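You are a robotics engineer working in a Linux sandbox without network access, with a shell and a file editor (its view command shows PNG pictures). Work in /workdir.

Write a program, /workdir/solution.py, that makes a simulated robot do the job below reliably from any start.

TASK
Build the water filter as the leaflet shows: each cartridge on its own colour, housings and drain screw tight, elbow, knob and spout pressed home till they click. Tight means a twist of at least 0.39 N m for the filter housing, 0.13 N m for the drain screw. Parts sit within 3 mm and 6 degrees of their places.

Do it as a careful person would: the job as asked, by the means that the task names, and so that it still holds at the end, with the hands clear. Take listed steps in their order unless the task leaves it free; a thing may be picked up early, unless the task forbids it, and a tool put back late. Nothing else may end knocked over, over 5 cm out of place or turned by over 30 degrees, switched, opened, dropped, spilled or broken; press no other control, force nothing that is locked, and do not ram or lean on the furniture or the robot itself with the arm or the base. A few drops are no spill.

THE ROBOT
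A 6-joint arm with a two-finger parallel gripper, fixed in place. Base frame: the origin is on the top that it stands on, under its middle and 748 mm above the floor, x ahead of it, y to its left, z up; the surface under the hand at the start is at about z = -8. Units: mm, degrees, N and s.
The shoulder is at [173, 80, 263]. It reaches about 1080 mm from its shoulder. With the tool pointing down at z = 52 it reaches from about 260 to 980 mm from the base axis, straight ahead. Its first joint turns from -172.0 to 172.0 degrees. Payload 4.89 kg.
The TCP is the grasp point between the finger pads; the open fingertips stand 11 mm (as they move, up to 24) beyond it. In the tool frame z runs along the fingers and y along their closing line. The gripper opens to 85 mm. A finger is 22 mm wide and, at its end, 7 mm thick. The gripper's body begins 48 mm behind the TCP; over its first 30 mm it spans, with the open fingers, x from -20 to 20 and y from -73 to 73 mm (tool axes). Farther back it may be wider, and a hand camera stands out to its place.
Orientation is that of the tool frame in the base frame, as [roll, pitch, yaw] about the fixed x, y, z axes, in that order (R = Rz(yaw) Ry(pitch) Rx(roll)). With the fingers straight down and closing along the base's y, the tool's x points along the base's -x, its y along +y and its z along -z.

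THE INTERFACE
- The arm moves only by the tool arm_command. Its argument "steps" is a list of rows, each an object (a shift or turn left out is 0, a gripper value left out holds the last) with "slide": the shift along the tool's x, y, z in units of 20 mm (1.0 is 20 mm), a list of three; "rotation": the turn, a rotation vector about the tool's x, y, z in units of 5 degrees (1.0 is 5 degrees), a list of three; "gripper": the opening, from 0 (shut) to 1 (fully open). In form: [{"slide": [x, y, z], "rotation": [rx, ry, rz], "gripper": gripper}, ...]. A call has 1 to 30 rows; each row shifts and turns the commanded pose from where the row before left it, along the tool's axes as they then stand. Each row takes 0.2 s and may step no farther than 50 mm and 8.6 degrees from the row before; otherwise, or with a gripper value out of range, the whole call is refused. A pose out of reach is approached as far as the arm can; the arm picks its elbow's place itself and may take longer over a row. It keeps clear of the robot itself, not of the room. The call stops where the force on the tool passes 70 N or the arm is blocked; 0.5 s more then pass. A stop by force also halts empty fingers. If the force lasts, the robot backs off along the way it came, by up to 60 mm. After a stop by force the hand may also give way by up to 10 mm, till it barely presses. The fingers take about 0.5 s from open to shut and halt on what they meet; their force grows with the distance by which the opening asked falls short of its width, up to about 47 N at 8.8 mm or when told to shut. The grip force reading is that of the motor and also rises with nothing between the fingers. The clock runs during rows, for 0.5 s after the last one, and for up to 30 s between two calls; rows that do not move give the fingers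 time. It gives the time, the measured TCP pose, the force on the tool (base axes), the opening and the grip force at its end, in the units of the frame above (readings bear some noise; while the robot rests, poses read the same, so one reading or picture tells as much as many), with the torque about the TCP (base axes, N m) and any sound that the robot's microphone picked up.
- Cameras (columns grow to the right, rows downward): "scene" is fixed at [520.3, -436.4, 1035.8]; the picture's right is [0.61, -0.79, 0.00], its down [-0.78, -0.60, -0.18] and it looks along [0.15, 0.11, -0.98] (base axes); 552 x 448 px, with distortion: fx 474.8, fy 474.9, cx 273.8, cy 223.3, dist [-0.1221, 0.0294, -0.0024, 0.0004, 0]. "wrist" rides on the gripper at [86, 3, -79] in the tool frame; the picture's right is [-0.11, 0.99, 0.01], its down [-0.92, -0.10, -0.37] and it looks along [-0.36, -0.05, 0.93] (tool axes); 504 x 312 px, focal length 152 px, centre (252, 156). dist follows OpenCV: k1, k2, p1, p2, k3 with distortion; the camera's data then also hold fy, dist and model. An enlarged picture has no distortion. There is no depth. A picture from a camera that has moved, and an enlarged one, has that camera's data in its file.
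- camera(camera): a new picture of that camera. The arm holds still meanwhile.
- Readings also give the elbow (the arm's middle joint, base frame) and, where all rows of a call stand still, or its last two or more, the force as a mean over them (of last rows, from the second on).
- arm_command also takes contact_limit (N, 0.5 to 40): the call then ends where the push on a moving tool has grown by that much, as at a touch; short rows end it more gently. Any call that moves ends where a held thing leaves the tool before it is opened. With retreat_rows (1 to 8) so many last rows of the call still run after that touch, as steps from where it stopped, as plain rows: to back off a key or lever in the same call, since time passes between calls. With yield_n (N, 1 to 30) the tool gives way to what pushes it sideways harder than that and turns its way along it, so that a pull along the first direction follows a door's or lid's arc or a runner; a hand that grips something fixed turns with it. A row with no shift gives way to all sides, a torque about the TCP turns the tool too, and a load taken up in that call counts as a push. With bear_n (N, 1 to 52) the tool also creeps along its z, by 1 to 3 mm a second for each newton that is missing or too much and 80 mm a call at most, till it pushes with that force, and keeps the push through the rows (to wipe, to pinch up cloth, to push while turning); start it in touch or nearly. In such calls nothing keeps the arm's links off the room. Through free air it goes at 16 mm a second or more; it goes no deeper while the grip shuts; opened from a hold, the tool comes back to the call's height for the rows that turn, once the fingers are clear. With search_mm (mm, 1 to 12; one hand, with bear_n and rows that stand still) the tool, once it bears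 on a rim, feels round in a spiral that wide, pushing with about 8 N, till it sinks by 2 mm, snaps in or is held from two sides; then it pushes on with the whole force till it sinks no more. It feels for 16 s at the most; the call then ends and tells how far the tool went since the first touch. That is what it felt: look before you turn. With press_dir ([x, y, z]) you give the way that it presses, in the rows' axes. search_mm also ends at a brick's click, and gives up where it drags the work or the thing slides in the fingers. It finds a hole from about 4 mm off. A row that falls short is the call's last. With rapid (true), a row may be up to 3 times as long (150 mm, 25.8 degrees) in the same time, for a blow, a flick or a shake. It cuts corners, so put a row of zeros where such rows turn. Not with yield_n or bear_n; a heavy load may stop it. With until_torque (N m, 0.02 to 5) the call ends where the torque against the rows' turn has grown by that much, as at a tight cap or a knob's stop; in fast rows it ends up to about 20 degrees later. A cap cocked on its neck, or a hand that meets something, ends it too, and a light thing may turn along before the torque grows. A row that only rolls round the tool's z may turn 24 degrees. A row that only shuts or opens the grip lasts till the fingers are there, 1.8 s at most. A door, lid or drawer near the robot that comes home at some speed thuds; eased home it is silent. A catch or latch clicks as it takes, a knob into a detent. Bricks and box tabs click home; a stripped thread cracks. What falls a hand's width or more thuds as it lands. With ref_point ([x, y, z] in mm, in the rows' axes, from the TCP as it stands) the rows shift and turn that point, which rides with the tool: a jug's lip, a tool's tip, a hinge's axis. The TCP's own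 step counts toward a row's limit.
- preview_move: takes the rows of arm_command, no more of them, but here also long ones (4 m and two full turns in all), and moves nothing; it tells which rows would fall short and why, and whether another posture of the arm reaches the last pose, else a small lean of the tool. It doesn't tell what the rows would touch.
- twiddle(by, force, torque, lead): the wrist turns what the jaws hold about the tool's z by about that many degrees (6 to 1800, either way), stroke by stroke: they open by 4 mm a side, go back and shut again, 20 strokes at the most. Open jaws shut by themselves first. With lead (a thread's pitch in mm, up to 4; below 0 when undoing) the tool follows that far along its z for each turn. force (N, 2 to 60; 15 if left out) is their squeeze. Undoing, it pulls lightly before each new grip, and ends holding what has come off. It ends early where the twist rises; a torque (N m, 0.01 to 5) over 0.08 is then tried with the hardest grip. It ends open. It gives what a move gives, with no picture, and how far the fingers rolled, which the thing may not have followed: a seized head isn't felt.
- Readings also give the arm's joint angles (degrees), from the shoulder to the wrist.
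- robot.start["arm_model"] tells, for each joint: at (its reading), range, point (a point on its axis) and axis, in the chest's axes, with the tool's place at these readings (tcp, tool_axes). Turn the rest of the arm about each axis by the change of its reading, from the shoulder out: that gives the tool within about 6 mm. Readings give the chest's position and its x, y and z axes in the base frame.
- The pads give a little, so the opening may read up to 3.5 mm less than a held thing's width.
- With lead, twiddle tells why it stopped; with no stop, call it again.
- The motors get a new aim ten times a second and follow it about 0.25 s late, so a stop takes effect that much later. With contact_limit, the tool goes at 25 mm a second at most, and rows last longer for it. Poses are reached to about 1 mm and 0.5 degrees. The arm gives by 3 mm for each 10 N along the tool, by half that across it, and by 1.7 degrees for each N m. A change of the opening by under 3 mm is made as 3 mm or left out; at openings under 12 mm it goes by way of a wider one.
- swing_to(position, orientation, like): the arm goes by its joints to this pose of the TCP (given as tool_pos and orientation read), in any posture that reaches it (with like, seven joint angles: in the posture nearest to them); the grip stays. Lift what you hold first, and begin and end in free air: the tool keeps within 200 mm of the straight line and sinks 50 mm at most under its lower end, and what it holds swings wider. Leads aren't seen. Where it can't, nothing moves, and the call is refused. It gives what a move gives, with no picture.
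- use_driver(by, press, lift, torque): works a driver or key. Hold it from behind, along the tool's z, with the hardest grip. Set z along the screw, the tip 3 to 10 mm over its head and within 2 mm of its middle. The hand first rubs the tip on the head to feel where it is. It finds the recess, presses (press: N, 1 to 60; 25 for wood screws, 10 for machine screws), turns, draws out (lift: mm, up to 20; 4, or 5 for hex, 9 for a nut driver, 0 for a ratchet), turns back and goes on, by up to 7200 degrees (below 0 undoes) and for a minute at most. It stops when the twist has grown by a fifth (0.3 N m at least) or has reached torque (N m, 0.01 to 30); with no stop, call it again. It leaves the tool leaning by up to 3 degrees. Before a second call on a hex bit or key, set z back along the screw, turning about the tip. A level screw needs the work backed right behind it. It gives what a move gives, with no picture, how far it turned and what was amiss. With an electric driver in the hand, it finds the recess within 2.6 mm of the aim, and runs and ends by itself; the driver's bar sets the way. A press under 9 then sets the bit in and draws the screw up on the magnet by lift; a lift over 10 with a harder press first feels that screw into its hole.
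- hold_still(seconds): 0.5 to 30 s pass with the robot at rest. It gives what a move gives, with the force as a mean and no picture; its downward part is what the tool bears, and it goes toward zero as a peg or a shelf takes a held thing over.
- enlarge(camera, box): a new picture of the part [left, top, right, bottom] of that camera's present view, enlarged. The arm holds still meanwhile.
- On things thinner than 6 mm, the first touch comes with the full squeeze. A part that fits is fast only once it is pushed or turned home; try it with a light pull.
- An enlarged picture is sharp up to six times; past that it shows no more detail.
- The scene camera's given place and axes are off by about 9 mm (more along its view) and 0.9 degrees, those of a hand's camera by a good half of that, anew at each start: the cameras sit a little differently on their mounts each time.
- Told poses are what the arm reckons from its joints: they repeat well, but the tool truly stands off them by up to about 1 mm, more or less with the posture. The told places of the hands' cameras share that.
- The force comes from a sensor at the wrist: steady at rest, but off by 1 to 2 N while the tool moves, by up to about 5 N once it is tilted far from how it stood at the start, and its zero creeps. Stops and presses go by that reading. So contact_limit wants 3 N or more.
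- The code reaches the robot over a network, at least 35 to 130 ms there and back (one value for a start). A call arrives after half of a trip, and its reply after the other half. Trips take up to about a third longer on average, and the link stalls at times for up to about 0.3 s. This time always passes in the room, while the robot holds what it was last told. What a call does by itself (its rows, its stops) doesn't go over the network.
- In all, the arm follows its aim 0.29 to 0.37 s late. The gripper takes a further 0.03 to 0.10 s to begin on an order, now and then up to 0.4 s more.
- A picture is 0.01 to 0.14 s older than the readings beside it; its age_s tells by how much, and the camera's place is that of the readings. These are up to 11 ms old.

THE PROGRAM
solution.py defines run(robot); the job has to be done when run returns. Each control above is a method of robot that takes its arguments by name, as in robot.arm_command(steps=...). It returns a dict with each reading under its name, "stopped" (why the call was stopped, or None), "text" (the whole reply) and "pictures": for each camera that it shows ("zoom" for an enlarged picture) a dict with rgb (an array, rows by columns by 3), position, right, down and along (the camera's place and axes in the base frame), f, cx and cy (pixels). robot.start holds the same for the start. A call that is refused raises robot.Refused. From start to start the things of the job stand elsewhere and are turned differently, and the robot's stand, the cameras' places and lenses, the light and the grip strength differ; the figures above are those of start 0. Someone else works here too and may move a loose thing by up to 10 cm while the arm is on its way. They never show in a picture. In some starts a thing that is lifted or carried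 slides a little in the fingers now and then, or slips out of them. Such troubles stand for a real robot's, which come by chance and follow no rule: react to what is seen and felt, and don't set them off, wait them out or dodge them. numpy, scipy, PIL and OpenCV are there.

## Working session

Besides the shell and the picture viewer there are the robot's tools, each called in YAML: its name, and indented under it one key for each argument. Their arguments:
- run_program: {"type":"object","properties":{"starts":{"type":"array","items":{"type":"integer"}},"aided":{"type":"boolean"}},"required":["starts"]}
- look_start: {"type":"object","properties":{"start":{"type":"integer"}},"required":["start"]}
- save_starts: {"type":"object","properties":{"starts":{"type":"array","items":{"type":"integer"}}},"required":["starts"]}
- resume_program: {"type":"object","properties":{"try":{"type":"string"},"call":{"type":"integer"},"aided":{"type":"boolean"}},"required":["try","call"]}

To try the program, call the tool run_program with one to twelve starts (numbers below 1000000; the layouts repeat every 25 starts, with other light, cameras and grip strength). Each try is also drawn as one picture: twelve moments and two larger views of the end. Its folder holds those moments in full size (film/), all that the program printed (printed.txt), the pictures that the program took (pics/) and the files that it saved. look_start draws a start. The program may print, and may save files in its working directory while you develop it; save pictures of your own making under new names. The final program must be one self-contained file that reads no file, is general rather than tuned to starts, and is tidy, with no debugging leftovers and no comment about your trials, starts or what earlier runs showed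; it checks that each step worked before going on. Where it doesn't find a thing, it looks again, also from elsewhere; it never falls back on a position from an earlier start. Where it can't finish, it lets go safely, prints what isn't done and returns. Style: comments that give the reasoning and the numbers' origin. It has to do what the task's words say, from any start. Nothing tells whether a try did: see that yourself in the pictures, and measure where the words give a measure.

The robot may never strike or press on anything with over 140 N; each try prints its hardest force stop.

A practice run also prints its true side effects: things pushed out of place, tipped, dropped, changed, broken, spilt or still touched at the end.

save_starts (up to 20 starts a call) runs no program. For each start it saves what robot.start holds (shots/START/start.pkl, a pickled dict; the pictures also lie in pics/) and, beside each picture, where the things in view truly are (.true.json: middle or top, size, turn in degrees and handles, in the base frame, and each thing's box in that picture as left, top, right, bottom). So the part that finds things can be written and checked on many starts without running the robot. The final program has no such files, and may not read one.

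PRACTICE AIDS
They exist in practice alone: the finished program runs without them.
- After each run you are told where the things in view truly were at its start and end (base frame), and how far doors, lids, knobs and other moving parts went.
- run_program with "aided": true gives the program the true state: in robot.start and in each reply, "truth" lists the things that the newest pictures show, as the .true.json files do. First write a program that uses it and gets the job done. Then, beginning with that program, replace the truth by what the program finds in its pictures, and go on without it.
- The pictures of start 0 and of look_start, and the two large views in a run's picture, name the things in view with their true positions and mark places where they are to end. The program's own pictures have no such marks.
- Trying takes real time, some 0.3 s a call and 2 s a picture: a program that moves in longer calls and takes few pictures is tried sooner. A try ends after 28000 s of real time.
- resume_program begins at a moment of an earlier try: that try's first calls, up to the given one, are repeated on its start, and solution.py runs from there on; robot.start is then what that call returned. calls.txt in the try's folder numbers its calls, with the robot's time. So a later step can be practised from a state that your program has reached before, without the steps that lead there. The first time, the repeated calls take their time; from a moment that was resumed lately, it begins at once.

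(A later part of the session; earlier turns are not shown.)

```bash
cd /workdir && cat src/c_parts.py src/d_vision.py
```

```text
# --------------------------------------------------------------------------------------------------
# The kit. Its sizes were measured in close pictures and are given for a base plate 240 mm long;
# the whole kit scales with the plate, which is measured anew each time.
# --------------------------------------------------------------------------------------------------

PLATE = Box((-120, -60, 0), (120, 60, 26.6))
PLATE_TOP, DISC_TOP, PORT_TOP, BOSS_TOP = 26.6, 37.2, 38.1, 42.0
BOSS_PITCH, BOSS_RADIUS = 76.0, 22.4
BOSSES = [np.array([x, 23.73, 0]) for x in (0, -BOSS_PITCH, BOSS_PITCH)]
PORTS = [np.array([x, -39.69, 0]) for x in (-100, -38, 38, 100)]
BOSS_RODS = [Rod(PLATE_TOP, BOSS_TOP, 22.0, bore=19.1, rims=(1,)),
             Rod(DISC_TOP - 0.4, DISC_TOP, 16.8, bore=10.0, rims=(1,))]
PORT_RODS = [Rod(PLATE_TOP, PORT_TOP, 9.45, rims=(1,))]
BASE_RODS = ([rod.placed(Pose(at)) for at in BOSSES for rod in BOSS_RODS]
             + [rod.placed(Pose(at)) for at in PORTS for rod in PORT_RODS])
BOSS_CORES = [Rod(PLATE_TOP, DISC_TOP - 0.5, 19.1, bore=6.5).placed(Pose(at)) for at in BOSSES]

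# The rings wait on a ridge, the tubes and the spout in a rack; heights are over the table.
RIDGE_TOP = 10.6
RACK = Box((-113, -57, 0), (113, 57, 15.3))
RACK_TUBES = np.array([(x, -36.5, 3.3) for x in (-93, -31, 31)])
RACK_SPOUT = np.array([93.5, 0, 6.0])

# A leaflet is a board that leans back, with a scale of its own.
BOARD_WIDTH, BOARD_HEIGHT, BOARD_LEAN = 389.0, 279.0, 30.0

# The fingertips reach this far beyond the point at which a part is gripped.
GRIP_DEPTH = 8.0


def lying(height, roll=0.0):
    """A part's pose on its side, its axis along x at that height."""
    return Pose(height * UP, turn(EY * 90) @ turn(UP * roll))


def tipped(height, angle):
    """A part's pose when tipped over by that angle, its foot at that height."""
    return Pose(height * UP, turn(EY * angle))


class Kind:
    """A kind of part, in its own frame: z up its axis from its foot.

    tone: how it stands out in a picture, at the height and radius that core gives.
    rests: its poses on a flat top, the usual ones first.
    grips: (x, z, width, closing) for the point between the pads and their closing line, None where
    any across the axis will do; the better ones first.
    heights: of its foot over the table where it meets its seat, where it comes to rest in it, and
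    when it is home; then by how much it may seem to stand higher than that and still be in its seat.
    period: the turn about z after which it looks the same, 0 if it is round.
    """

    def __init__(self, name, rods, tone, core, rests, grips, heights, period=0, two_ended=False):
        self.name, self.rods, self.tone, self.core = name, rods, tone, core
        self.rests, self.grips, self.period, self.two_ended = rests, grips, period, two_ended
        self.entry, self.rest, self.home, self.slack = heights


def cartridge(colour, tone):
    return Kind(colour + ' cartridge', [Rod(0, 81.5, 18, bore=6.8)], tone, (78, 10), [Pose(), lying(18)],
                [(0, 70, 36, None), (0, 58, 36, None)], (TUBE_TOP, 38.1, 38.1, 3), two_ended=True)


TUBE_TOP = PLATE_TOP + 95
PUSH_FIT = (PORT_TOP, 29.6, 27.6, 4)
HOOK = [(22.2 - 22.2 * np.cos(a), 0, 100.9 + 22.2 * np.sin(a)) for a in np.linspace(0, np.pi, 9)]

# A ring is pinched by its wall. The inner finger can't pass the boss, so it falls the last bit.
RING = Kind('seal ring', [Rod(1.05, 3.45, 26.2, bore=22.8)], 'red', (2.3, 24.5), [Pose()],
            [(23.6, GRIP_DEPTH + 0.7, 5.2, EX)], (BOSS_TOP, BOSS_TOP + 1, PLATE_TOP, 3), two_ended=True)
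TUBE = Kind('core tube', [Rod(0, 95, 6.05, bore=3.75)], None, (48, 0), [Pose(), lying(6)],
            [(0, 82, 12.2, None), (0, 66, 12.2, None)], (DISC_TOP, PLATE_TOP, PLATE_TOP, 5), two_ended=True)
CARTRIDGES = [cartridge('white', 'light'), cartridge('black', 'dark'), cartridge('orange', 'yellow')]
HOUSING = Kind('housing', [Rod(0, 12.5, 26.3, bore=23.4), Rod(12.5, 92, 25.4, rims=(), clear=True),
                           Rod(92, 96.7, 25.4, 19, rims=(), clear=True), Rod(96.7, 108.4, 16.3),
                           Rod(108.4, 110, 16.3, 13, rims=(), clear=True)],
               'light', (103, 5), [Pose(), lying(25.8), tipped(110, 180)],
               [(0, 108.5, 33.2, None), (0, 76, 50.6, None), (0, 55, 50.6, None)], (TUBE_TOP, 39.3, 31.5, 7))
SCREW = Kind('drain screw', [Rod(0, 10.1, 4.5, rims=(0,)), Rod(10.1, 22.2, 10)], 'yellow', (16, 3),
             [Pose(), lying(10), tipped(2.7, 56), tipped(23, 180)],
             [(0, 22, 19.8, None), (0, 17, 19.8, None), (0, 11, 19.8, None), (0, 11.3, 22.6, UP)],
             (PORT_TOP, 35, 27.6, 4))
KNOB = Kind('knob', [Rod(0, 10.9, 4.5, rims=(0,)), Rod(10.9, 24.8, 12, lobes=0.05),
                     Rod(24.8, 27.2, 12, 10.2, rims=(1,), lobes=0.05)], 'dark', (18, 3),
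            [Pose(), lying(12.2), tipped(2.6, 51), tipped(27.2, 180)],
            [(0, 22, 24.7, EX), (0, 13.6, 24.7, EX), (0, 13.6, 27.2, UP)], PUSH_FIT, period=45)
# On its side the elbow rolls by 6 degrees, till its outlet touches the table.
ELBOW = Kind('elbow', [Rod(0, 10.2, 4.5, rims=(0,)), Rod(10.2, 31, 8.1, rims=(0,)), Rod(31, 33.6, 8.1, 5.4),
                       Rod((0, 0, 24.5), (18.9, 0, 24.5), 6.3, rims=(1,))], 'light', (23, 2),
             [lying(7.7, 84), lying(7.7, -84), tipped(2, 48), tipped(33.6, 180), tipped(18.9, 90), Pose()],
             [(5.4, 24.5, 28.5, EX), (0, 24.5, 16.2, EY), (5.4, 17, 28.5, EX), (2, 16.8, 33.6, UP)],
             PUSH_FIT, period=360)
SPOUT = Kind('spout', [Rod(0, 10, 4.5, rims=(0,)), Rod(10, 35, 7.9), Rod(35, 100.9, 4.25, rims=())]
             + [Rod(a, b, 4.25, rims=(), domed=True) for a, b in zip(HOOK, HOOK[1:])]
             + [Rod(HOOK[-1], (44.4, 0, 91), 4.25, rims=(1,))], None, (60, 0),
             [lying(7, 86), lying(7, -86)],
             [(0, 100, 8.5, EY), (0, 82, 8.5, None), (0, 62, 8.5, None)], PUSH_FIT, period=360)


# --------------------------------------------------------------------------------------------------
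# Vision. Light, colours and exposure vary, so parts are told by their outlines and by how they
# stand out from what is round them, never by a fixed colour.
# --------------------------------------------------------------------------------------------------

# Each tone as a function of the logarithms of red, green and blue, so that gain drops out.
TONES = {'light': lambda r, g, b: np.minimum(np.minimum(r, g), b),
         'dark': lambda r, g, b: -np.maximum(np.maximum(r, g), b),
         'red': lambda r, g, b: r - g,
         'yellow': lambda r, g, b: 0.7 * g - b}
DIRECTIONS = 8
FINE = 64
share_of = operator.itemgetter(1)  # of a fit, which gives a pose and the share of the outline that is there


def sample(image, pixels, mode=cv2.INTER_LINEAR):
    """The image at an array of (column, row); OpenCV takes under 32768 of them in a line."""
    flat = np.clip(pixels, -9, 9999).astype(np.float32).reshape(1, -1, 2)
    values = [cv2.remap(image, flat[:, first:first + 32000], None, mode)[0]
              for first in range(0, flat.shape[1], 32000)]
    return np.concatenate(values or [image[0, :0]]).reshape(pixels.shape[:-1] + image.shape[2:])


def joined(tiles):
    """Tiles stacked top to bottom, their exposures evened out at the seams."""
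    steps = [np.median((above[-1] + 1.0) / (below[0] + 1.0), axis=0) for above, below in zip(tiles, tiles[1:])]
    gains = np.cumprod([np.ones(3)] + steps, axis=0)
    gains = np.float32(gains / np.median(gains, axis=0))
    return np.concatenate([tile * gain for tile, gain in zip(tiles, gains)])


def mosaic(rows):
    """One picture from rows of adjoining enlarged ones."""
    strips = [joined([tile['rgb'].swapaxes(0, 1) for tile in row]).swapaxes(0, 1) for row in rows]
    return dict(rows[0][0], rgb=np.ascontiguousarray(joined(strips)))


def camera_pose(picture):
    axes = np.column_stack([picture['right'], picture['down'], picture['along']])
    return Pose(picture['position'], Rotation.from_matrix(axes).as_matrix())


class Shot:
    """A picture of the hand's camera, with the hand (spheres in the base frame) masked out."""

    def __init__(self, picture, hand, correction):
        self.told, self.told_focus = camera_pose(picture), picture['f']
        self.centre = np.array([picture['cx'], picture['cy']]) - 0.5
        self.correct(correction)
        # Whole numbers, FINE to a grey level, take half the memory of floats.
        self.image = (FINE * cv2.GaussianBlur(picture['rgb'], (0, 0), 0.9)).astype(np.uint16)
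        # Most of a picture is flat, so its weaker slopes tell the grain.
        self.grain = max(0.7, float(np.percentile(np.linalg.norm(self.slopes(self.lattice(6))[..., 0], axis=2), 35)))
        self.open = self.beside(hand)
        self.maps = {}

    def correct(self, correction):
        """Apply the camera's true offset (3), turn (3) and change of focal length (percent)."""
        self.camera = self.told @ Pose(correction[:3], turn(correction[3:6]))
        self.eye = self.camera.p
        self.focus = self.told_focus * (1 + correction[6] / 100)

    @property
    def rgb(self):
        return self.image / np.float32(FINE)

    def colours(self, pixels):
        return sample(self.image, pixels) / np.float32(FINE)

    def slopes(self, pixels):
        """How the three colours change there, to the right and downward."""
        return np.stack([self.colours(pixels + way) - self.colours(pixels - way) for way in np.eye(2)], axis=-1) / 2

    def lattice(self, spacing):
        steps = (np.arange((spacing - 1) / 2, size, spacing) for size in self.image.shape[1::-1])
        return np.stack(np.meshgrid(*steps), axis=-1)

    def beside(self, hand):
        """A mask of the pixels that the hand leaves open; it is worked out for every sixth."""
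        hand = hand[self.camera.local(hand[:, :3])[:, 2] > hand[:, 3]]
        toward = hand[:, :3] - self.eye
        grazing = np.sqrt(dot(toward, toward) - hand[:, 3] ** 2)
        free = np.uint8([np.all(row @ toward.T < grazing, axis=1) for row in self.rays(self.lattice(6))])
        mask = cv2.resize(free, self.image.shape[1::-1], interpolation=cv2.INTER_NEAREST)
        return cv2.erode(mask, np.ones((7, 7), np.uint8), borderValue=0)

    def project(self, points):
        local = self.camera.local(points)
        return self.centre + self.focus * local[..., :2] / np.maximum(local[..., 2:], 1e-3)

    def rays(self, pixels):
        flat = (pixels - self.centre) / self.focus
        return unit(np.concatenate([flat, np.ones_like(flat[..., :1])], axis=-1)) @ self.camera.R.T

    def pixel_size(self, point):
        return dist(point, self.eye) / self.focus

    def shows(self, points):
        return sample(self.open, self.project(points), cv2.INTER_NEAREST) > 0

    def contrast(self, tone):
        """How far each pixel stands out in that tone from the ground, 75 pixels round it: 0 to 255."""
        if tone not in self.maps:
            value = cv2.blur(TONES[tone](*cv2.split(np.log(self.rgb + 8))), (3, 3))
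            ground = cv2.morphologyEx(cv2.blur(value, (9, 9)), cv2.MORPH_OPEN, np.ones((75, 75), np.uint8))
            self.maps[tone] = np.uint8(255 * np.clip((value - ground) / 0.6, 0, 1))
        return self.maps[tone]

    def line_map(self):
        """For each direction, stacked: how plainly a line of it passes within 2 pixels."""
        if 'lines' not in self.maps:
            cos = sin = 0
            for channel in cv2.split(self.image):
                right, down = (cv2.Sobel(channel, cv2.CV_32F, x, 1 - x, scale=1 / 8 / FINE) for x in (1, 0))
                cos, sin = cos + right * right - down * down, sin + 2 * right * down
            power = np.hypot(cos, sin) + 1e-6
            weight = 255 * power / (power + np.float32(5 * self.grain) ** 2)
            layers = []
            for angle in np.linspace(0, 2 * np.pi, DIRECTIONS, endpoint=False, dtype=np.float32):
                match = np.maximum(-(cos * np.cos(angle) + sin * np.sin(angle)) / power, 0)
                layers.append(cv2.dilate((weight * match * match).astype(np.uint8), np.ones((5, 5), np.uint8)))
            self.maps['lines'] = np.stack(layers) * self.open
        return self.maps['lines']

    def outline(self, shape, pose, spacing, solids=()):
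        """The points of a part's outline that this picture shows, and their directions in it."""
        points, tangents = shape.outline(pose, self.eye, spacing)
        seen = self.shows(points) & ~hidden(points, self.eye, solids)
        points, tangents = points[seen], tangents[seen]
        return points, unit(self.project(points + 0.1 * tangents) - self.project(points))

    def share_in_view(self, shape, pose, solids):
        return len(self.outline(shape, pose, 3, solids)[0]) / len(shape.outline(pose, self.eye, 3)[0])


class Camera:
    """Takes enlarged pictures with the hand's camera."""

    def __init__(self, arm):
        self.arm, self.picture = arm, arm.robot.start['pictures']['wrist']
        self.lens = arm.pose.inverse() @ camera_pose(self.picture)
        self.frame = np.array(self.picture['rgb'].shape[1::-1], float)
        self.correction = np.zeros(7)

    def tiles(self, low, high, zoom):
        """The region between two corners of the plain picture, enlarged piece by piece."""
        tile = self.frame / zoom
        counts = np.clip(np.ceil((high - low) / tile - 0.05), 1, int(zoom)).astype(int)
        first = np.clip((low + high - counts * tile) / 2, 0, self.frame - counts * tile)

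        def piece(corner):
            box = np.r_[corner, np.minimum(corner + tile, self.frame)]
            return self.arm.robot.enlarge(camera='wrist', box=box.clip(0).tolist())['pictures']['zoom']

        rows = [[piece(first + tile * (i, j)) for i in range(counts[0])] for j in range(counts[1])]
        return Shot(mosaic(rows), carried(self.arm.pose, hand_spheres(self.arm.opening, self.lens)), self.correction)

    def panorama(self):
        return self.tiles(0 * self.frame, self.frame, 3)

    def look(self, points, margin=10.0, pixel_size=0.45):
        """A picture of the points and so much round them, in which a pixel spans no more than that."""
        local = (self.arm.pose @ self.lens).local(points)
        scale = self.picture['f'] / np.maximum(local[:, 2:], 20)
        middle = self.picture['cx'], self.picture['cy']
        low = np.clip(middle + ((local[:, :2] - margin) * scale).min(axis=0), 0, self.frame - 1)
        high = np.clip(middle + ((local[:, :2] + margin) * scale).max(axis=0), low + 1, self.frame)
        # Past six times an enlargement shows nothing more.
        zoom = max(min(self.frame / (high - low)), round(1 / (pixel_size * np.median(scale))))
        return self.tiles(low, high, min(zoom, 6))


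def emphasis(along):
    """Each outline point's direction as a number, and its weight.

    Rare directions count for more: straight lines are everywhere, and it is ends and bends that tell a part.
    """
    numbers = np.round(np.arctan2(along[:, 1], along[:, 0]) / np.pi * DIRECTIONS).astype(int) % DIRECTIONS
    weights = np.bincount(numbers)[numbers] ** -0.5
    return numbers, weights * len(weights) / max(weights.sum(), 1e-9)


class Edges:
    """The edges that a picture shows within reach (in mm) of a part's outline."""

    def __init__(self, shot, shape, pose, reach, solids=()):
        self.shot, self.size = shot, shot.pixel_size(pose @ shape.middle)
        spacing = max(2.5 * self.size, 1.0)
        points, along = shot.outline(shape, pose, spacing, solids)
        normals = along[:, ::-1] * (1, -1)
        span = max(1.5, reach / self.size)
        step = max(0.5, span / 16)
        offsets = step * np.arange(-np.ceil(span / step) - 1, np.ceil(span / step) + 2)
        pixels = shot.project(points)[:, None] + offsets[:, None] * normals[:, None]
        slopes = shot.slopes(pixels)
        crossing, running = (np.linalg.norm(dot(slopes, way[:, None, None]), axis=2) for way in (normals, along))
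        before, here, after = crossing[:, :-2], crossing[:, 1:-1], crossing[:, 2:]
        # An edge is a peak that runs within 27 degrees of the outline; the nearer one is preferred.
        peaks = (here > before) & (here >= after) & (here > 2 * running[:, 1:-1]) & (here > 2.5 * shot.grain)
        merit = peaks * np.sqrt(here) * np.exp(-0.8 * (offsets[1:-1] / span) ** 2)
        rows = np.flatnonzero(peaks.any(axis=1))
        best = rows, merit[rows].argmax(axis=1)
        between = 0.5 * (before - after)[best] / (before - 2 * here + after)[best]
        self.points, self.normals = points[rows], normals[rows]
        self.pixels = pixels[:, 1:-1][best] + (step * between)[:, None] * self.normals
        # Each point's weight is booked to the half of the part that it is on.
        upper = (pose.local(points) - shape.middle) @ shape.longest > 0
        weights = emphasis(along)[1][:, None] * np.c_[~upper, upper]
        self.weights, self.sought = weights[rows], weights.sum(axis=0)
        self.tolerance = 0.35 + 0.6 * self.size

    def misses(self, motion=Pose()):
        """How far the outline, so moved, is from these edges, in mm."""
        return dot(self.shot.project(motion @ self.points) - self.pixels, self.normals) * self.size


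def robust_step(misses, start, spread, soft):
    """A Gauss-Newton step that makes the misses small, discounting those well over soft.

    The unknowns stand at start, and are drawn to zero with the given standard deviations.
    """
    now = misses(0 * start)
    slopes = np.column_stack([(misses(1e-3 * way) - now) / 1e-3 for way in np.eye(len(start))])
    prior = np.diag(1 / np.square(spread))
    step = 0 * start
    for _ in range(6):
        # Neighbouring edge points err alike, so each counts as a tenth of a measurement.
        weights = 0.1 / (soft ** 2 + (now + slopes @ step) ** 2)
        step = -np.linalg.solve(slopes.T * weights @ slopes + prior, slopes.T @ (weights * now) + prior @ start)
    return step


def fit(shape, pose, shots, spread, reach=4.0, solids=(), frame=None):
    """Pull a part's outline onto the edges in the pictures.

    spread: how freely it shifts along and turns about the axes of frame, by default level axes
    through its foot if it stands, else through its middle. Gives its pose, and the share of the
    outline in view that lies on edges.
    """
    frame = frame or Pose(pose.p if pose.z[2] > 0.9 else pose @ shape.middle)
    guess, change = pose, np.zeros(6)

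    def motion(x):
        return frame @ Pose(x[:3], turn(x[3:])) @ frame.inverse()

    for span in np.geomspace(reach, 0.8, 2 + int(2 * np.log(max(reach, 1)))):
        found = [Edges(shot, shape, pose, span, solids) for shot in shots]
        tolerance = np.concatenate([np.full(len(edges.points), edges.tolerance) for edges in found])
        undo = motion(change).inverse()

        def misses(step):
            moved = motion(change + step) @ undo
            return np.concatenate([edges.misses(moved) for edges in found])

        step = robust_step(misses, change, spread, np.maximum(span / 3, tolerance / 2))
        hits = (np.abs(misses(step)) < tolerance) @ np.concatenate([edges.weights for edges in found])
        change = change + step
        pose = motion(change) @ guess
    # The added points keep a scrap of outline from passing for the whole, and one half alone won't do.
    sought = sum(edges.sought for edges in found)
    share = hits.sum() / (sought.sum() + 10)
    return pose, min(share, 1.7 * np.min((hits + 20 * share) / (sought + 20)))


def ground_grid(centre, radius, height, spacing=3.5):
    """Level points that fill a circle."""
    steps = np.arange(-radius, radius + 1e-6, spacing)
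    x, y = (values.ravel() for values in np.meshgrid(steps, steps))
    return np.c_[x + centre[0], y + centre[1], np.full(len(x), height)][np.hypot(x, y) <= radius]


def standing_out(shots, tone, places, pattern, solids):
    """The mean contrast at a pattern of points over each place, in the pictures that show it."""
    total, count = np.zeros((2, len(places)))
    middles = places + pattern.mean(axis=0)
    for shot in shots:
        seen = np.flatnonzero(shot.shows(middles))
        seen = seen[~hidden(middles[seen], shot.eye, solids)]
        total[seen] += sample(shot.contrast(tone), shot.project(places[seen] + pattern[:, None])).mean(axis=0)
        count[seen] += 1
    return total / np.maximum(count, min(len(shots), 1.4))


def line_scores(shape, pose, shifts, shots, solids=()):
    """How well the part's outline lies on lines, for each of these shifts of its pose."""
    total, count = np.zeros(len(shifts)), 12
    for shot in shots:
        points, along = shot.outline(shape, pose, np.clip(shape.reach / 8, 3, 7), solids)
        layers, weights = emphasis(along)
        lines = shot.line_map()
        pixels = np.clip(shot.project(points + shifts[:, None]) + 0.5, 0, np.array(lines.shape[:0:-1]) - 1)
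        total += lines[layers, pixels[..., 1].astype(int), pixels[..., 0].astype(int)] @ weights / 255
        count += len(points)
    return total / count


def red_scores(shape, pose, shifts, shots, solids):
    """The same for a ring, by how red it would be: a bare boss has much the same outline."""
    ring = shape.rods[0]
    return standing_out(shots, 'red', shifts, pose @ ring.circle(0.5, (ring.radii[0] + ring.bore) / 2, 7)[0], ())


def seek(shape, poses, shifts, shots, spread, solids=(), frame=None, score=line_scores):
    """As fit, from those of the poses and their shifts that suit the pictures best."""
    scores = np.array([score(shape, pose, shifts, shots, solids) for pose in poses])
    guesses = [poses[k].shifted(shifts[scores[k].argmax()]) for k in np.argsort(-scores.max(axis=1))[:3]]
    return max((fit(shape, guess, shots, spread, 3.0, solids, frame) for guess in guesses), key=share_of)


def top_view(shot, image, corner, size, spacing):
    """The image laid onto a level rectangle that begins at the corner; x runs along its columns."""
    row = corner + np.outer(np.arange(0, size[0], spacing), EX)
    return sample(image, np.float32([shot.project(row + y * EY) for y in np.arange(0, size[1], spacing)]))


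def peaks_of(image, window, count):
    """The (column, row) of the highest local maxima."""
    rows, columns = np.nonzero((image == ndimage.maximum_filter(image, window)) & (image > 0))
    return np.c_[columns, rows][np.argsort(-image[rows, columns])[:count]]


def base_guesses(shot):
    """Poses and scales of the base, from pairs of bull's-eyes such as its bosses make."""
    # The table is about level with the robot's foot, which puts the bosses near this height.
    corner, spacing = np.r_[shot.eye[:2] - 600, 40.0], 1.5
    view = top_view(shot, np.log(shot.rgb[..., 2] + 8) * shot.open, corner, (1200, 1200), spacing)
    slope = cv2.Sobel(view, -1, 1, 0) + 1j * cv2.Sobel(view, -1, 0, 1)
    doubled = (slope ** 2 / (np.abs(slope) ** 2 + 0.2)).astype(np.complex64)
    x, y = np.meshgrid(*[spacing * np.arange(-18, 19)] * 2)
    pattern = np.exp(2j * np.arctan2(y, x)) * (np.abs(np.hypot(x, y) - 16) < 11)
    roundness = cv2.filter2D(doubled.real, -1, pattern.real) + cv2.filter2D(doubled.imag, -1, pattern.imag)
    centres = corner + spacing * np.c_[peaks_of(roundness, 21, 7), np.zeros(7)]
    for middle, end in itertools.permutations(centres, 2):
        scale = dist(middle, end) / BOSS_PITCH
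        if 0.85 < scale < 1.4:
            for yaw in heading(end - middle) + np.array([0, 180]):
                axes = turn(UP * yaw)
                yield Pose(middle - axes @ (BOSSES[0] + 39 * UP) * scale, axes), scale


def calibrate(pose, scale, shots, correction, reaches):
    """Fit the base's pose and scale together with the camera's error, from views of the base."""
    # The camera's error is told to be about 5 mm and 0.5 degrees; the base may be anywhere.
    spread = np.r_[5, 5, 9, 0.5, 0.5, 0.5, 0.5, np.full(5, 50.0)]
    for reach in reaches:
        found = []
        for shot in shots:
            shot.correct(correction)
            shape = Shape(BASE_RODS, scale)
            # Each view is matched on its own first: they don't agree until the camera is known.
            shifts = ground_grid((0, 0), reach, 0, 1.5)
            near = pose.shifted(shifts[line_scores(shape, pose, shifts, [shot]).argmax()]) if reach > 3 else pose
            near, share = fit(shape, near, [shot], (9, 9, 9, 0.01, 0.01, 3), min(reach, 2.5))
            if share > 0.4:
                edges = Edges(shot, shape, near, 0.8)
                edges.points = near.local(edges.points)
                found.append(edges)
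        if len(found) < 2:
            raise Trouble('the base shows in too few views')

        def moved(x):
            return pose.shifted(x[7:10]).turned(turn(UP * x[10]))

        def misses(x):
            for edges in found:
                edges.shot.correct(correction + x[:7])
            grown = Pose(moved(x).p, moved(x).R * (1 + x[11] / 100))
            return np.concatenate([edges.misses(grown) for edges in found])

        soft = np.concatenate([np.full(len(edges.points), edges.tolerance / 2) for edges in found])
        step = robust_step(misses, np.r_[correction, np.zeros(5)], spread, np.maximum(soft, reach / 15))
        pose, scale, correction = moved(step), scale * (1 + step[11] / 100), correction + step[:7]
    for shot in shots:
        shot.correct(correction)
    return pose, scale, correction


def find_base(shots):
    """The likeliest pose and scale of the base, and the share of its outline that is there."""
    best = (None, 1.0, 0.0)
    for shot in shots:
        for pose, scale in base_guesses(shot):
            pose, share = fit(Shape(BASE_RODS, scale), pose, [shot], (9, 9, 9, 0.01, 0.01, 3))
            if share > best[2] and shot.shows(pose @ (np.array(PORTS + BOSSES) * scale)).sum() >= 5:
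                best = pose, scale, share
    return best
```

```bash
cd /workdir && cat src/e_search.py src/f_bench.py
```

```text
# How freely a fit may shift and turn a thing along and about x, y and z:
FLAT = (9, 9, 0.01, 0.01, 0.01, 5)  # a large one, flat on the table
RESTING = (9, 9, 0.3, 0.3, 0.3, 20)  # a part on a top of known height
SEATED = (0.8, 0.8, 6, 2, 2, 20)  # a part in its seat
SLIPPED = (3, 0.4, 4, 1, 10, 2)  # a part between the pads, in the tool's axes
LOOSE = (9, 9, 5, 6, 6, 20)


def colour_at(shots, points, solids=()):
    """The median colour of those of the points that the pictures show."""
    colours = np.concatenate([
        shot.colours(shot.project(points[shot.shows(points) & ~hidden(points, shot.eye, solids)])) for shot in shots])
    return np.median(colours, axis=0) if len(colours) else np.full(3, np.nan)


def suits(colour, kind):
    """Whether a part of that kind can have that colour, as a share of white; the bounds are wide on purpose."""
    red, green, blue = colour
    # The spout mirrors what is round it. The tubes are grey, where wood has 1.6 times as much red as blue.
    return {None: kind is SPOUT or red < 1.38 * blue, 'dark': max(colour) < 0.38, 'red': green < 0.68 * red,
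            'yellow': blue < 0.68 * green and 0.5 * red < green < 1.05 * red,
            'light': min(colour) > 0.28 and max(colour) < 1.4 * min(colour)}[kind.tone]


class Part:
    """One part of the kit, and where it was last seen."""

    def __init__(self, kind, scale, pose=None):
        self.kind, self.scale, self.pose = kind, scale, pose
        self.shape = Shape(kind.rods, scale)
        self.jutting = self.shape.skin[(self.shape.skin[:, 0] > 12 * scale) & (kind.period == 360)]
        self.failed_grasps = []
        self.cramped = None  # a pose of it in which no plain grasp will do
        self.at, self.facing = None, 0.0  # its place on the base, and its heading there
        self.under = None  # the part that goes into that place before it
        # Whether it is in that place, won't lift out of it, and has clicked or is tight.
        self.seated = self.stuck = self.fast = False
        self.proud = np.inf  # how far it stands above where it is when home

    @property
    def middle(self):
        return self.pose @ self.shape.middle

    def solids(self, pose=None):
        return [rod.placed(pose or self.pose) for rod in self.shape.rods]

    def twins(self, pose):
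        """The poses in which it looks as in this one, as far as they matter to where it is gripped."""
        if self.kind in (RING, KNOB):
            return [pose @ Pose(R=turn(UP * spin)) for spin in range(0, 360, self.kind.period or 15)]
        return [pose] + [pose @ tipped(2 * self.shape.middle[2], 180)] * self.kind.two_ended

    def rests(self):
        return [Pose(rest.p * self.scale, rest.R) for rest in self.kind.rests]

    def variants(self, leaning):
        """Its pose, and those that it may have swung round into or, if so allowed, leant over into."""
        pose, hooked = self.pose, self.kind is SPOUT and self.pose.z[2] > 0.9
        leans = ground_grid((0, 0), 12 * (leaning and abs(pose.z[2]) > 0.15), 0, 3)
        spins = range(-18, 19, 9 if leaning else 2) if hooked else [0]
        low_end = min(pose.p, pose @ (2 * self.shape.middle * UP), key=lambda end: end[2])
        return [pose.turned(turn(pose.R @ (lean + spin * UP)), low_end) for lean in leans for spin in spins]

    def colour(self, pose, shots, solids):
        skin = np.concatenate([rod.skin(3.0) for rod in self.shape.rods if not rod.clear])
        return colour_at(shots, pose @ skin, list(solids) + [rod.placed(pose) for rod in self.shape.rods])

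    def has_room(self, pose, solids):
        """Whether it is about clear of the solids at that pose. Only an upright part can have its foot in a hole."""
        sunk = np.any([solid.distance(pose @ self.shape.skin) < -2 for solid in solids], axis=0).mean()
        return sunk < 0.07 + 0.18 * (pose.z[2] > 0.9 and self.kind is not RING)

    def guesses(self, rest, places, shots, solids):
        """The likeliest poses in which it rests in that way on one of the places."""
        kind, shape = self.kind, self.shape
        # The part turns about its core, so that the colour there holds for every heading.
        height, radius = np.multiply(kind.core, self.scale)
        core = rest @ (height * UP)
        rest = rest.shifted(core * (-1, -1, 0))
        if kind.tone:
            inner, outer = (standing_out(shots, kind.tone, places, core[2] * UP + size * spokes(count), solids)
                            for size, count in ((radius, 5), (radius + 26, 9)))
            # It is sought where the tone is strongest, and where it is most of an island.
            seeds = {tuple(places[seed] // 16): places[seed] for merit in (inner, np.maximum(inner - outer, 0))
                     for seed in best_apart(merit, places, 24, 8 + int(len(places) / 100 / shape.reach))}
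            patches = [places[np.linalg.norm(places - seed, axis=1) < 16] for seed in seeds.values()]
        else:
            cells = np.unique(places[:, :2] // 80, axis=0, return_inverse=True)[1].ravel()
            patches = [places[cells == cell] for cell in range(cells.max() + 1)]
        # Headings are tried so closely that no end of the part is off by more than 4 mm.
        sweep = np.linalg.norm((rest @ shape.skin)[:, :2], axis=1).max()
        round_from_above = abs(rest.z[2]) > 0.9 and kind.period < 360
        yaws = [0] if round_from_above else np.arange(0, 360, np.degrees(8 / sweep))
        merits, guesses = [], []
        for patch in patches:
            middle = patch.mean(axis=0)
            poses = [Pose(middle, turn(UP * yaw)) @ rest for yaw in yaws]
            near = in_the_way(solids, shots, middle, 2 * shape.reach + 20)
            if kind.tone and len(poses) > 30:
                # A long part's other end has the same tone, which rules most headings out.
                ends = np.array([pose @ shape.rods[0].circle(0.4, 0.9 * shape.rods[0].radii[0], 15)[0]
                                 for pose in poses])
                contrast = standing_out(shots, kind.tone, ends.reshape(-1, 3), np.zeros((1, 3)), near)
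                poses = [poses[k] for k in np.argsort(-contrast.reshape(len(poses), -1).mean(axis=1))[:24]]
            scores = np.array([line_scores(shape, pose, patch - middle, shots, near) for pose in poses])
            for place in best_apart(scores.max(axis=0), patch, 32, 2):
                guesses.append(poses[scores[:, place].argmax()].shifted(patch[place] - middle))
                merits.append(scores[:, place].max() * self.has_room(guesses[-1], near))
        middles = np.reshape([pose @ shape.middle for pose in guesses], (-1, 3))
        return [guesses[best] for best in best_apart(merits, middles, 10, 10)]

    def prop_up(self, pose, eye, shots, solids=()):
        """The best fit among the raised and tilted poses that look much like this one to the eye."""
        if self.kind is RING:
            poses = [Pose(pose.p, turn(tilt)) for tilt in ground_grid((0, 0), 42, 0, 6)]
            shifts = np.concatenate([ground_grid((0, 0), 12, rise, 2) for rise in range(-12, 25, 3)])
            return seek(self.shape, poses, shifts, shots, LOOSE, solids, score=red_scores)
        shape, middle = self.shape, pose @ self.shape.middle
        sight = (eye - middle) / (eye - middle)[2]
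        step = 48 / np.ceil(shape.reach / 12)
        # An end that rises along the sight line moves aside too, which turns the part.
        poses = [pose.turned(turn(tilt + UP * (yaw + cross(tilt, pose.z) * cross(pose.z, sight))), middle)
                 for tilt in ground_grid((0, 0), 48, 0, step) for yaw in (-0.7 * step, 0, 0.7 * step)]
        shifts = np.concatenate([ground_grid(rise * sight, 10.5, rise) for rise in range(-15, 46, 5)])
        return seek(shape, poses, shifts, shots, LOOSE, solids)

    def search(self, rest, places, shots, solids, white, propped):
        """(merit, pose) for where it may be on one of the places, at rest in that way or propped up."""
        if propped:
            # In a single view a part that is propped up looks much as it does lying flat.
            finds = [self.prop_up(pose, shot.eye, shots)
                     for shot in shots for pose in self.guesses(rest, places, [shot], ())[:3]]
        else:
            finds = [fit(self.shape, pose, shots, RESTING, 4.0, solids)
                     for pose in self.guesses(rest, places, shots, solids)]
        for pose, share in finds:
            if suits(self.colour(pose, shots, solids) / white, self.kind):
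                # A single view doesn't tell how high a thing is, so it is easier to deceive.
                yield share * min(0.7 * sum(shot.shows(pose @ self.shape.middle) for shot in shots), 1), pose


def best_apart(scores, points, gap, count):
    """The numbers of the best-scoring points that lie at least that far apart."""
    scores = np.array(scores, float)
    for _ in range(count):
        if scores.any():
            best = scores.argmax()
            scores[np.linalg.norm(points - points[best], axis=1) < gap] = 0
            yield best


def in_the_way(solids, shots, centre, radius):
    """Those of the solids that may hide some of a ball in one of the pictures."""
    lines = np.concatenate([np.linspace(centre, shot.eye, 30) for shot in shots])
    return [solid for solid in solids if solid.distance(lines).min() < radius + 12]


def find_table_end(shots, frame):
    """A frame on the table's end, x outward, where the wood meets the bluish edging; None if that doesn't show."""
    x, y = np.meshgrid(np.arange(200, 800, 2.0), np.arange(-400, 400, 8.0))
    best = (0.4, None)
    for yaw in np.arange(-12, 12.1, 0.5):
        turned, total, count = frame.turned(turn(UP * yaw)), 0.0, 20
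        points = turned @ np.dstack([x, y, 0 * x])
        for shot in shots:
            blue = np.log(shot.colours(shot.project(points)) + 8) @ (-1, 0, 1)
            seen = shot.shows(points)
            seen = seen[:, 3:] & seen[:, :-3]
            total = total + np.sum(seen * np.clip(2 * (blue[:, 3:] - blue[:, :-3]), -1, 1), axis=0)
            count = count + seen.sum(axis=0)
        if np.max(total / count) > best[0]:
            best = np.max(total / count), turned.shifted((x[0, np.argmax(total / count)] + 3) * turned.x)
    return best[1]


def find_boards(shots, table, white):
    """The leaflets as boxes that take in the stand behind them.

    Any long straight edge may be a board's foot; it is one where, all round the rim, the paper is
    nearly white and lighter than what lies beyond.
    """
    corners = np.array([(x * BOARD_WIDTH / 2, 0, z * BOARD_HEIGHT) for x, z in ((-1, 0), (1, 0), (1, 1), (-1, 1))])
    sides = list(zip(corners, np.roll(corners, -1, axis=0)))
    rim = np.concatenate([np.linspace(a, b, 14)[1:-1] for a, b in sides])
    inward = np.repeat([4 * cross(unit(b - a), EY) for a, b in sides], 12, axis=0)
    light = [cv2.dilate(np.log(TONES['light'](*cv2.split(shot.rgb / white)) + 0.05), np.ones((3, 3), np.uint8))
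             for shot in shots]

    def merits(pose, size, shifts, first=None):
        total, count = 0.0, 30
        for shot, image in zip(shots, light):
            inner, outer = (pose @ (size * rim + side * inward)[:first] + shifts[:, None] for side in (1, -1))
            seen = shot.shows(inner) & shot.shows(outer)
            paper, beyond = sample(image, shot.project(inner)), sample(image, shot.project(outer))
            votes = np.where(paper > np.log(0.68), np.clip((paper - beyond) / 0.3, -0.5, 1), -0.5)
            total, count = total + (seen * votes).sum(axis=1), count + seen.sum(axis=1)
        return total / count

    feet = []
    for shot, image in zip(shots, light):
        lines = cv2.createLineSegmentDetector(scale=0.5).detect((200 + 75 * image).clip(0, 255).astype(np.uint8))[0]
        for rays in shot.rays(np.reshape([] if lines is None else lines, (-1, 2, 2))):
            a, b = shot.eye + rays * (table + 2 - shot.eye[2]) / rays[:, 2:]
            if rays[:, 2].max() < -0.4 and 80 < dist(a, b) < 1.5 * BOARD_WIDTH:
                along = unit(b - a) * np.sign(cross(b - a, a - shot.eye)[2])
                pose = Pose((a + b) / 2, turn(UP * heading(along)) @ turn(-EX * BOARD_LEAN))
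                feet.append((merits(pose, dist(a, b) / BOARD_WIDTH, np.zeros((1, 3)), 12)[0], pose))
    guesses, boards = [], []
    for _, pose in sorted(feet, key=lambda foot: -foot[0])[:16]:
        shifts = np.outer(np.arange(-200, 201, 5), pose.x)
        for size in np.arange(0.9, 1.35, 0.02):
            scores = merits(pose, size, shifts)
            guesses.append((scores.max(), pose.shifted(shifts[scores.argmax()]), size))
    for merit, pose, size in sorted(guesses, key=lambda guess: -guess[0]):
        board = Box(size * corners[0], size * corners[2] + 100 * EY, pose)
        if merit > 0.26 and all(dist(board.middle, other.middle) > BOARD_WIDTH for other in boards):
            boards.append(board)
            board.merit = merit  # DEV
    return boards


# --------------------------------------------------------------------------------------------------
# The bench: what is known to stand where.
# --------------------------------------------------------------------------------------------------

# Tall parts come first, so that what they hide is allowed for when the others are sought.
KIT = [(TUBE, 3), (SPOUT, 1), (RING, 3)] + [(kind, 1) for kind in CARTRIDGES[::-1]] + [
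    (HOUSING, 3), (KNOB, 1), (SCREW, 1), (ELBOW, 1)]
BENCH_RADIUS = 620.0  # how far round the base they are sought
PLAIN = 0.44  # a part plainly shows where this share of its outline does; a lookalike gives up to 0.42


def awkward(points):
    """How far the points are from the middle of the arm's reach."""
    return np.abs(np.linalg.norm(points[..., :2], axis=-1) - 600)


class Bench:
    def __init__(self):
        self.base = self.centre = self.rack = self.white = None
        self.scale, self.table = 1.0, 0.0
        self.boards, self.walls, self.ridge, self.discs, self.parts = [], [], [], [], []
        self.unsure = []  # the solids of a part that is being sought, where it was last seen
        self.held = self.hold = None  # the part in the jaws, and its pose in the tool frame

    def set_up(self, base, scale, shots):
        self.base, self.centre, self.scale, self.table = base, base.p, scale, base.p[2]
        # The flat tops of the ports tell what white looks like in this light.
        self.white = colour_at(shots, np.array([self.on_base(port + 7.5 * level(angle), PORT_TOP)
                                                for port in PORTS for angle in (0, 120, 240)]))
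        self.boards = find_boards(shots, self.table, self.white)
        self.place_walls(shots)

    def disc_colours(self, shots):
        """The kind of cartridge for each boss: the order in which the discs best show their tones."""
        discs = [np.array([self.on_base(at + 13.4 * level(angle), DISC_TOP) for angle in range(0, 360, 15)])
                 for at in BOSSES]
        logs = [np.log(colour_at(shots, disc, self.solids()) + 8) for disc in discs]
        return max(itertools.permutations(CARTRIDGES),
                   key=lambda kinds: sum(TONES[kind.tone](*log) for kind, log in zip(kinds, logs)))

    def on_base(self, at, height):
        return self.base @ (self.scale * (at + height * UP))

    def seat(self, part, height):
        """The part's pose in its place on the base, with its foot at that height."""
        return Pose(self.on_base(part.at, height), self.base.R @ turn(UP * part.facing))

    def assembly(self):
        """The shape of the base with all that is on it."""
        return Shape([rod.placed(Pose(), self.scale) for rod in BASE_RODS]
                     + [rod.placed(self.base.inverse()) for part in self.parts if part.seated for rod in part.solids()])

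    def move_base(self, pose):
        for part in self.parts:
            if part.seated:
                part.pose = pose @ self.base.inverse() @ part.pose
        self.base = pose

    def tops(self):
        """The flat things that a part can rest on, beside the table."""
        plate = self.base and PLATE.placed(self.base, self.scale)
        return [top for top in (plate, self.rack) if top]

    def solids(self, without=None):
        """All that can hide a part."""
        return (self.boards + self.tops()
                + [rod.placed(self.base, self.scale) for rod in BASE_RODS + BOSS_CORES if self.base]
                + [solid for part in self.parts if part is not without and part.pose for solid in part.solids()])

    def obstacles(self, without=None):
        """All that the arm can hit: also the table, the walls, and the robot's own stand and foot."""
        return self.solids(without) + self.unsure + self.ridge + self.walls + [
            Box((-2000, -2000, -2000), (2000, 2000, self.table)), Box((-160, -160, -20), (160, 160, 0)),
            Rod((60, 0, 0), (60, 0, 350), 90)]

    def place_walls(self, shots):
        """The bench is in a corner: one wall is behind the leaflets, the other beyond its right end."""
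        if self.boards:
            board = min(self.boards, key=lambda board: dist(board.middle, self.centre))
            frame = Pose(self.centre, turn(UP * heading(board.pose.x)))
            end = find_table_end(shots, frame)
            # In pictures of the room they stand at least 50 mm behind the leaflet and 12 beyond the wood.
            back = Pose(board.pose @ (board.half * (0, -1, 1)), (end or frame).R @ turn(UP * 90))
            self.walls = [Box((gap, -2000, -2000), (500, 2000, 2000), side)
                          for gap, side in ((50, back), (12, end)) if side]

    def push_walls_back(self):
        """No wall can stand nearer than where a part has been seen."""
        skin = np.concatenate([part.pose @ part.shape.skin for part in self.parts if part.pose] + [[self.centre]])
        self.walls = [wall.placed(Pose(max(-wall.distance(skin).min(), 0) * wall.pose.x)) for wall in self.walls]

    def floor_at(self, point):
        """The height of the table or the flat top under the point."""
        under = np.r_[point[:2], self.table + 1]
        return max([self.table] + [top.middle[2] + top.half[2] for top in self.tops() if top.distance(under) < 0])

    def places(self, centre, radius):
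        """Points on the table, or on what stands flat on it, where a part may be."""
        places = ground_grid(centre, radius, self.table)
        for board in self.boards:
            local = board.pose.local(places)
            places = places[(local[:, 1] < -board.half[1]) | (np.abs(local[:, 0]) > board.half[0])]
        for wall in self.walls:
            places = places[wall.distance(places) > -20]
        for top in self.tops() + self.ridge:
            places[top.distance(places + UP) < 0, 2] = top.middle[2] + top.half[2]
        return places

    def spare_poses(self, part):
        """The part's usual rests on a roomy spot within easy reach. Other work lies farther from the base."""
        spots = ground_grid(self.centre, 290, self.table, 15)
        room = np.min([solid.distance(spots + 5 * UP) for solid in self.solids(part) + self.ridge], axis=0)
        # The base gets more room than the rest, because it grows tall.
        room = np.minimum(room, self.tops()[0].distance(spots) - 40)
        spot = spots[np.argmax(np.minimum(room, 100) - 0.3 * awkward(spots))]
        return [rest.shifted(spot - (rest @ part.shape.middle) * (1, 1, 0)) for rest in part.rests()[:2]]

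    def ways_to_rest(self, part, places):
        """(rest, places) for how and where the part may be, first as it comes and then after a fall."""
        kind, scale = part.kind, self.scale
        on_table = np.c_[places[:, :2], np.full(len(places), self.table)]
        if kind is RING:
            yield Pose(), on_table + scale * RIDGE_TOP * UP
        elif kind is TUBE:
            yield Pose(), on_table + scale * RACK_TUBES[0, 2] * UP
        elif kind is SPOUT and self.rack:
            # Its hole is at one end of the rack, and it leans toward its hook there.
            ends = np.abs(self.rack.pose.local(on_table))[:, :2] - scale * RACK_SPOUT[:2]
            yield tipped(0, 4), on_table[np.hypot(*ends.T) < 14] + scale * RACK_SPOUT[2] * UP
        for rest in part.rests():
            yield rest, places

    def can_be(self, part, pose, solids):
        taken = [other.middle for other in self.parts
                 if other is not part and other.pose and (other.kind is part.kind or not other.seated)]
        return part.has_room(pose, solids) and all(dist(pose @ part.shape.middle, spot) > 20 for spot in taken)

    def candidates(self, part, shots, places, thorough=False):
        """(merit, pose) for where the part may be: where it plainly shows as that is found, then the rest."""
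        solids, finds = self.solids(part), []

        def best_finds(least):
            while finds and max(merit for merit, _ in finds) > least:
                merit, pose = max(finds, key=lambda find: find[0])
                finds[:] = [find for find in finds if dist(find[1] @ part.shape.middle, pose @ part.shape.middle) > 20]
                note('  candidate', part.kind.name, '%.2f' % merit, pose @ part.shape.middle, pose.z[2])  # DEV
                yield merit, pose

        for propped, (rest, spots) in itertools.product((False, True)[:1 + thorough], self.ways_to_rest(part, places)):
            if len(spots):
                finds += [find for find in part.search(rest, spots, shots, solids, self.white, propped)
                          if self.can_be(part, find[1], solids)]
                yield from best_finds(PLAIN if part.kind.tone else 0.8 * PLAIN)
        yield from best_finds(0.22)

    def take_stock(self, shots):
        """Find the kit's parts round the base. Gives those that didn't show plainly."""
        doubtful = []
        for kind, count in KIT:
            finds = self.candidates(Part(kind, self.scale), shots, self.places(self.base.p, BENCH_RADIUS))
            finds = list(itertools.islice(finds, count))
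            if kind is TUBE:
                finds = [(1, pose) for pose in self.find_rack([pose for _, pose in finds], shots)] or finds
            for merit, pose in finds + [(0, None)] * (count - len(finds)):
                self.parts.append(Part(kind, self.scale, pose))
                doubtful += self.parts[-1:] * int(merit < PLAIN)
            if kind is RING and len(finds) > 1:
                self.ridge = [self.ridge_under([pose.p for _, pose in finds])]
        return doubtful

    def find_rack(self, tubes, shots):
        """Place the rack by any two of its row of tubes, which is on its far side. Gives the row."""
        shape = Shape([TUBE.rods[0].placed(Pose(at)) for at in RACK_TUBES], self.scale)
        slots, finds = RACK_TUBES * self.scale, []
        for (a, b), (first, second) in itertools.product(itertools.permutations(tubes, 2),
                                                         itertools.combinations(slots, 2)):
            if abs(dist(a.p, b.p) - dist(first, second)) < 6 and cross(a.p - self.base.p, b.p - a.p)[2] > 0:
                axes = turn(UP * heading(b.p - a.p))
                finds.append(fit(shape, Pose(a.p - axes @ first, axes), shots, FLAT))
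        pose, share = max(finds, key=share_of, default=(None, 0))
        self.rack_merit = sorted({round(find[1], 2) for find in finds})[::-1]  # DEV
        if share < 0.25:
            return []
        self.rack = RACK.placed(pose, self.scale)
        return [Pose(pose @ slot) for slot in slots]

    def ridge_under(self, feet):
        """The ridge is some 20 mm wide and runs through the row of rings."""
        a, b = max(itertools.combinations(feet, 2), key=lambda pair: dist(*pair))
        half = dist(a, b) / 2 + 40
        frame = Pose(np.r_[(a + b)[:2] / 2, self.table], turn(UP * heading(b - a)))
        return Box((-half, -13, 0), (half, 13, RIDGE_TOP * self.scale - 1), frame)
```

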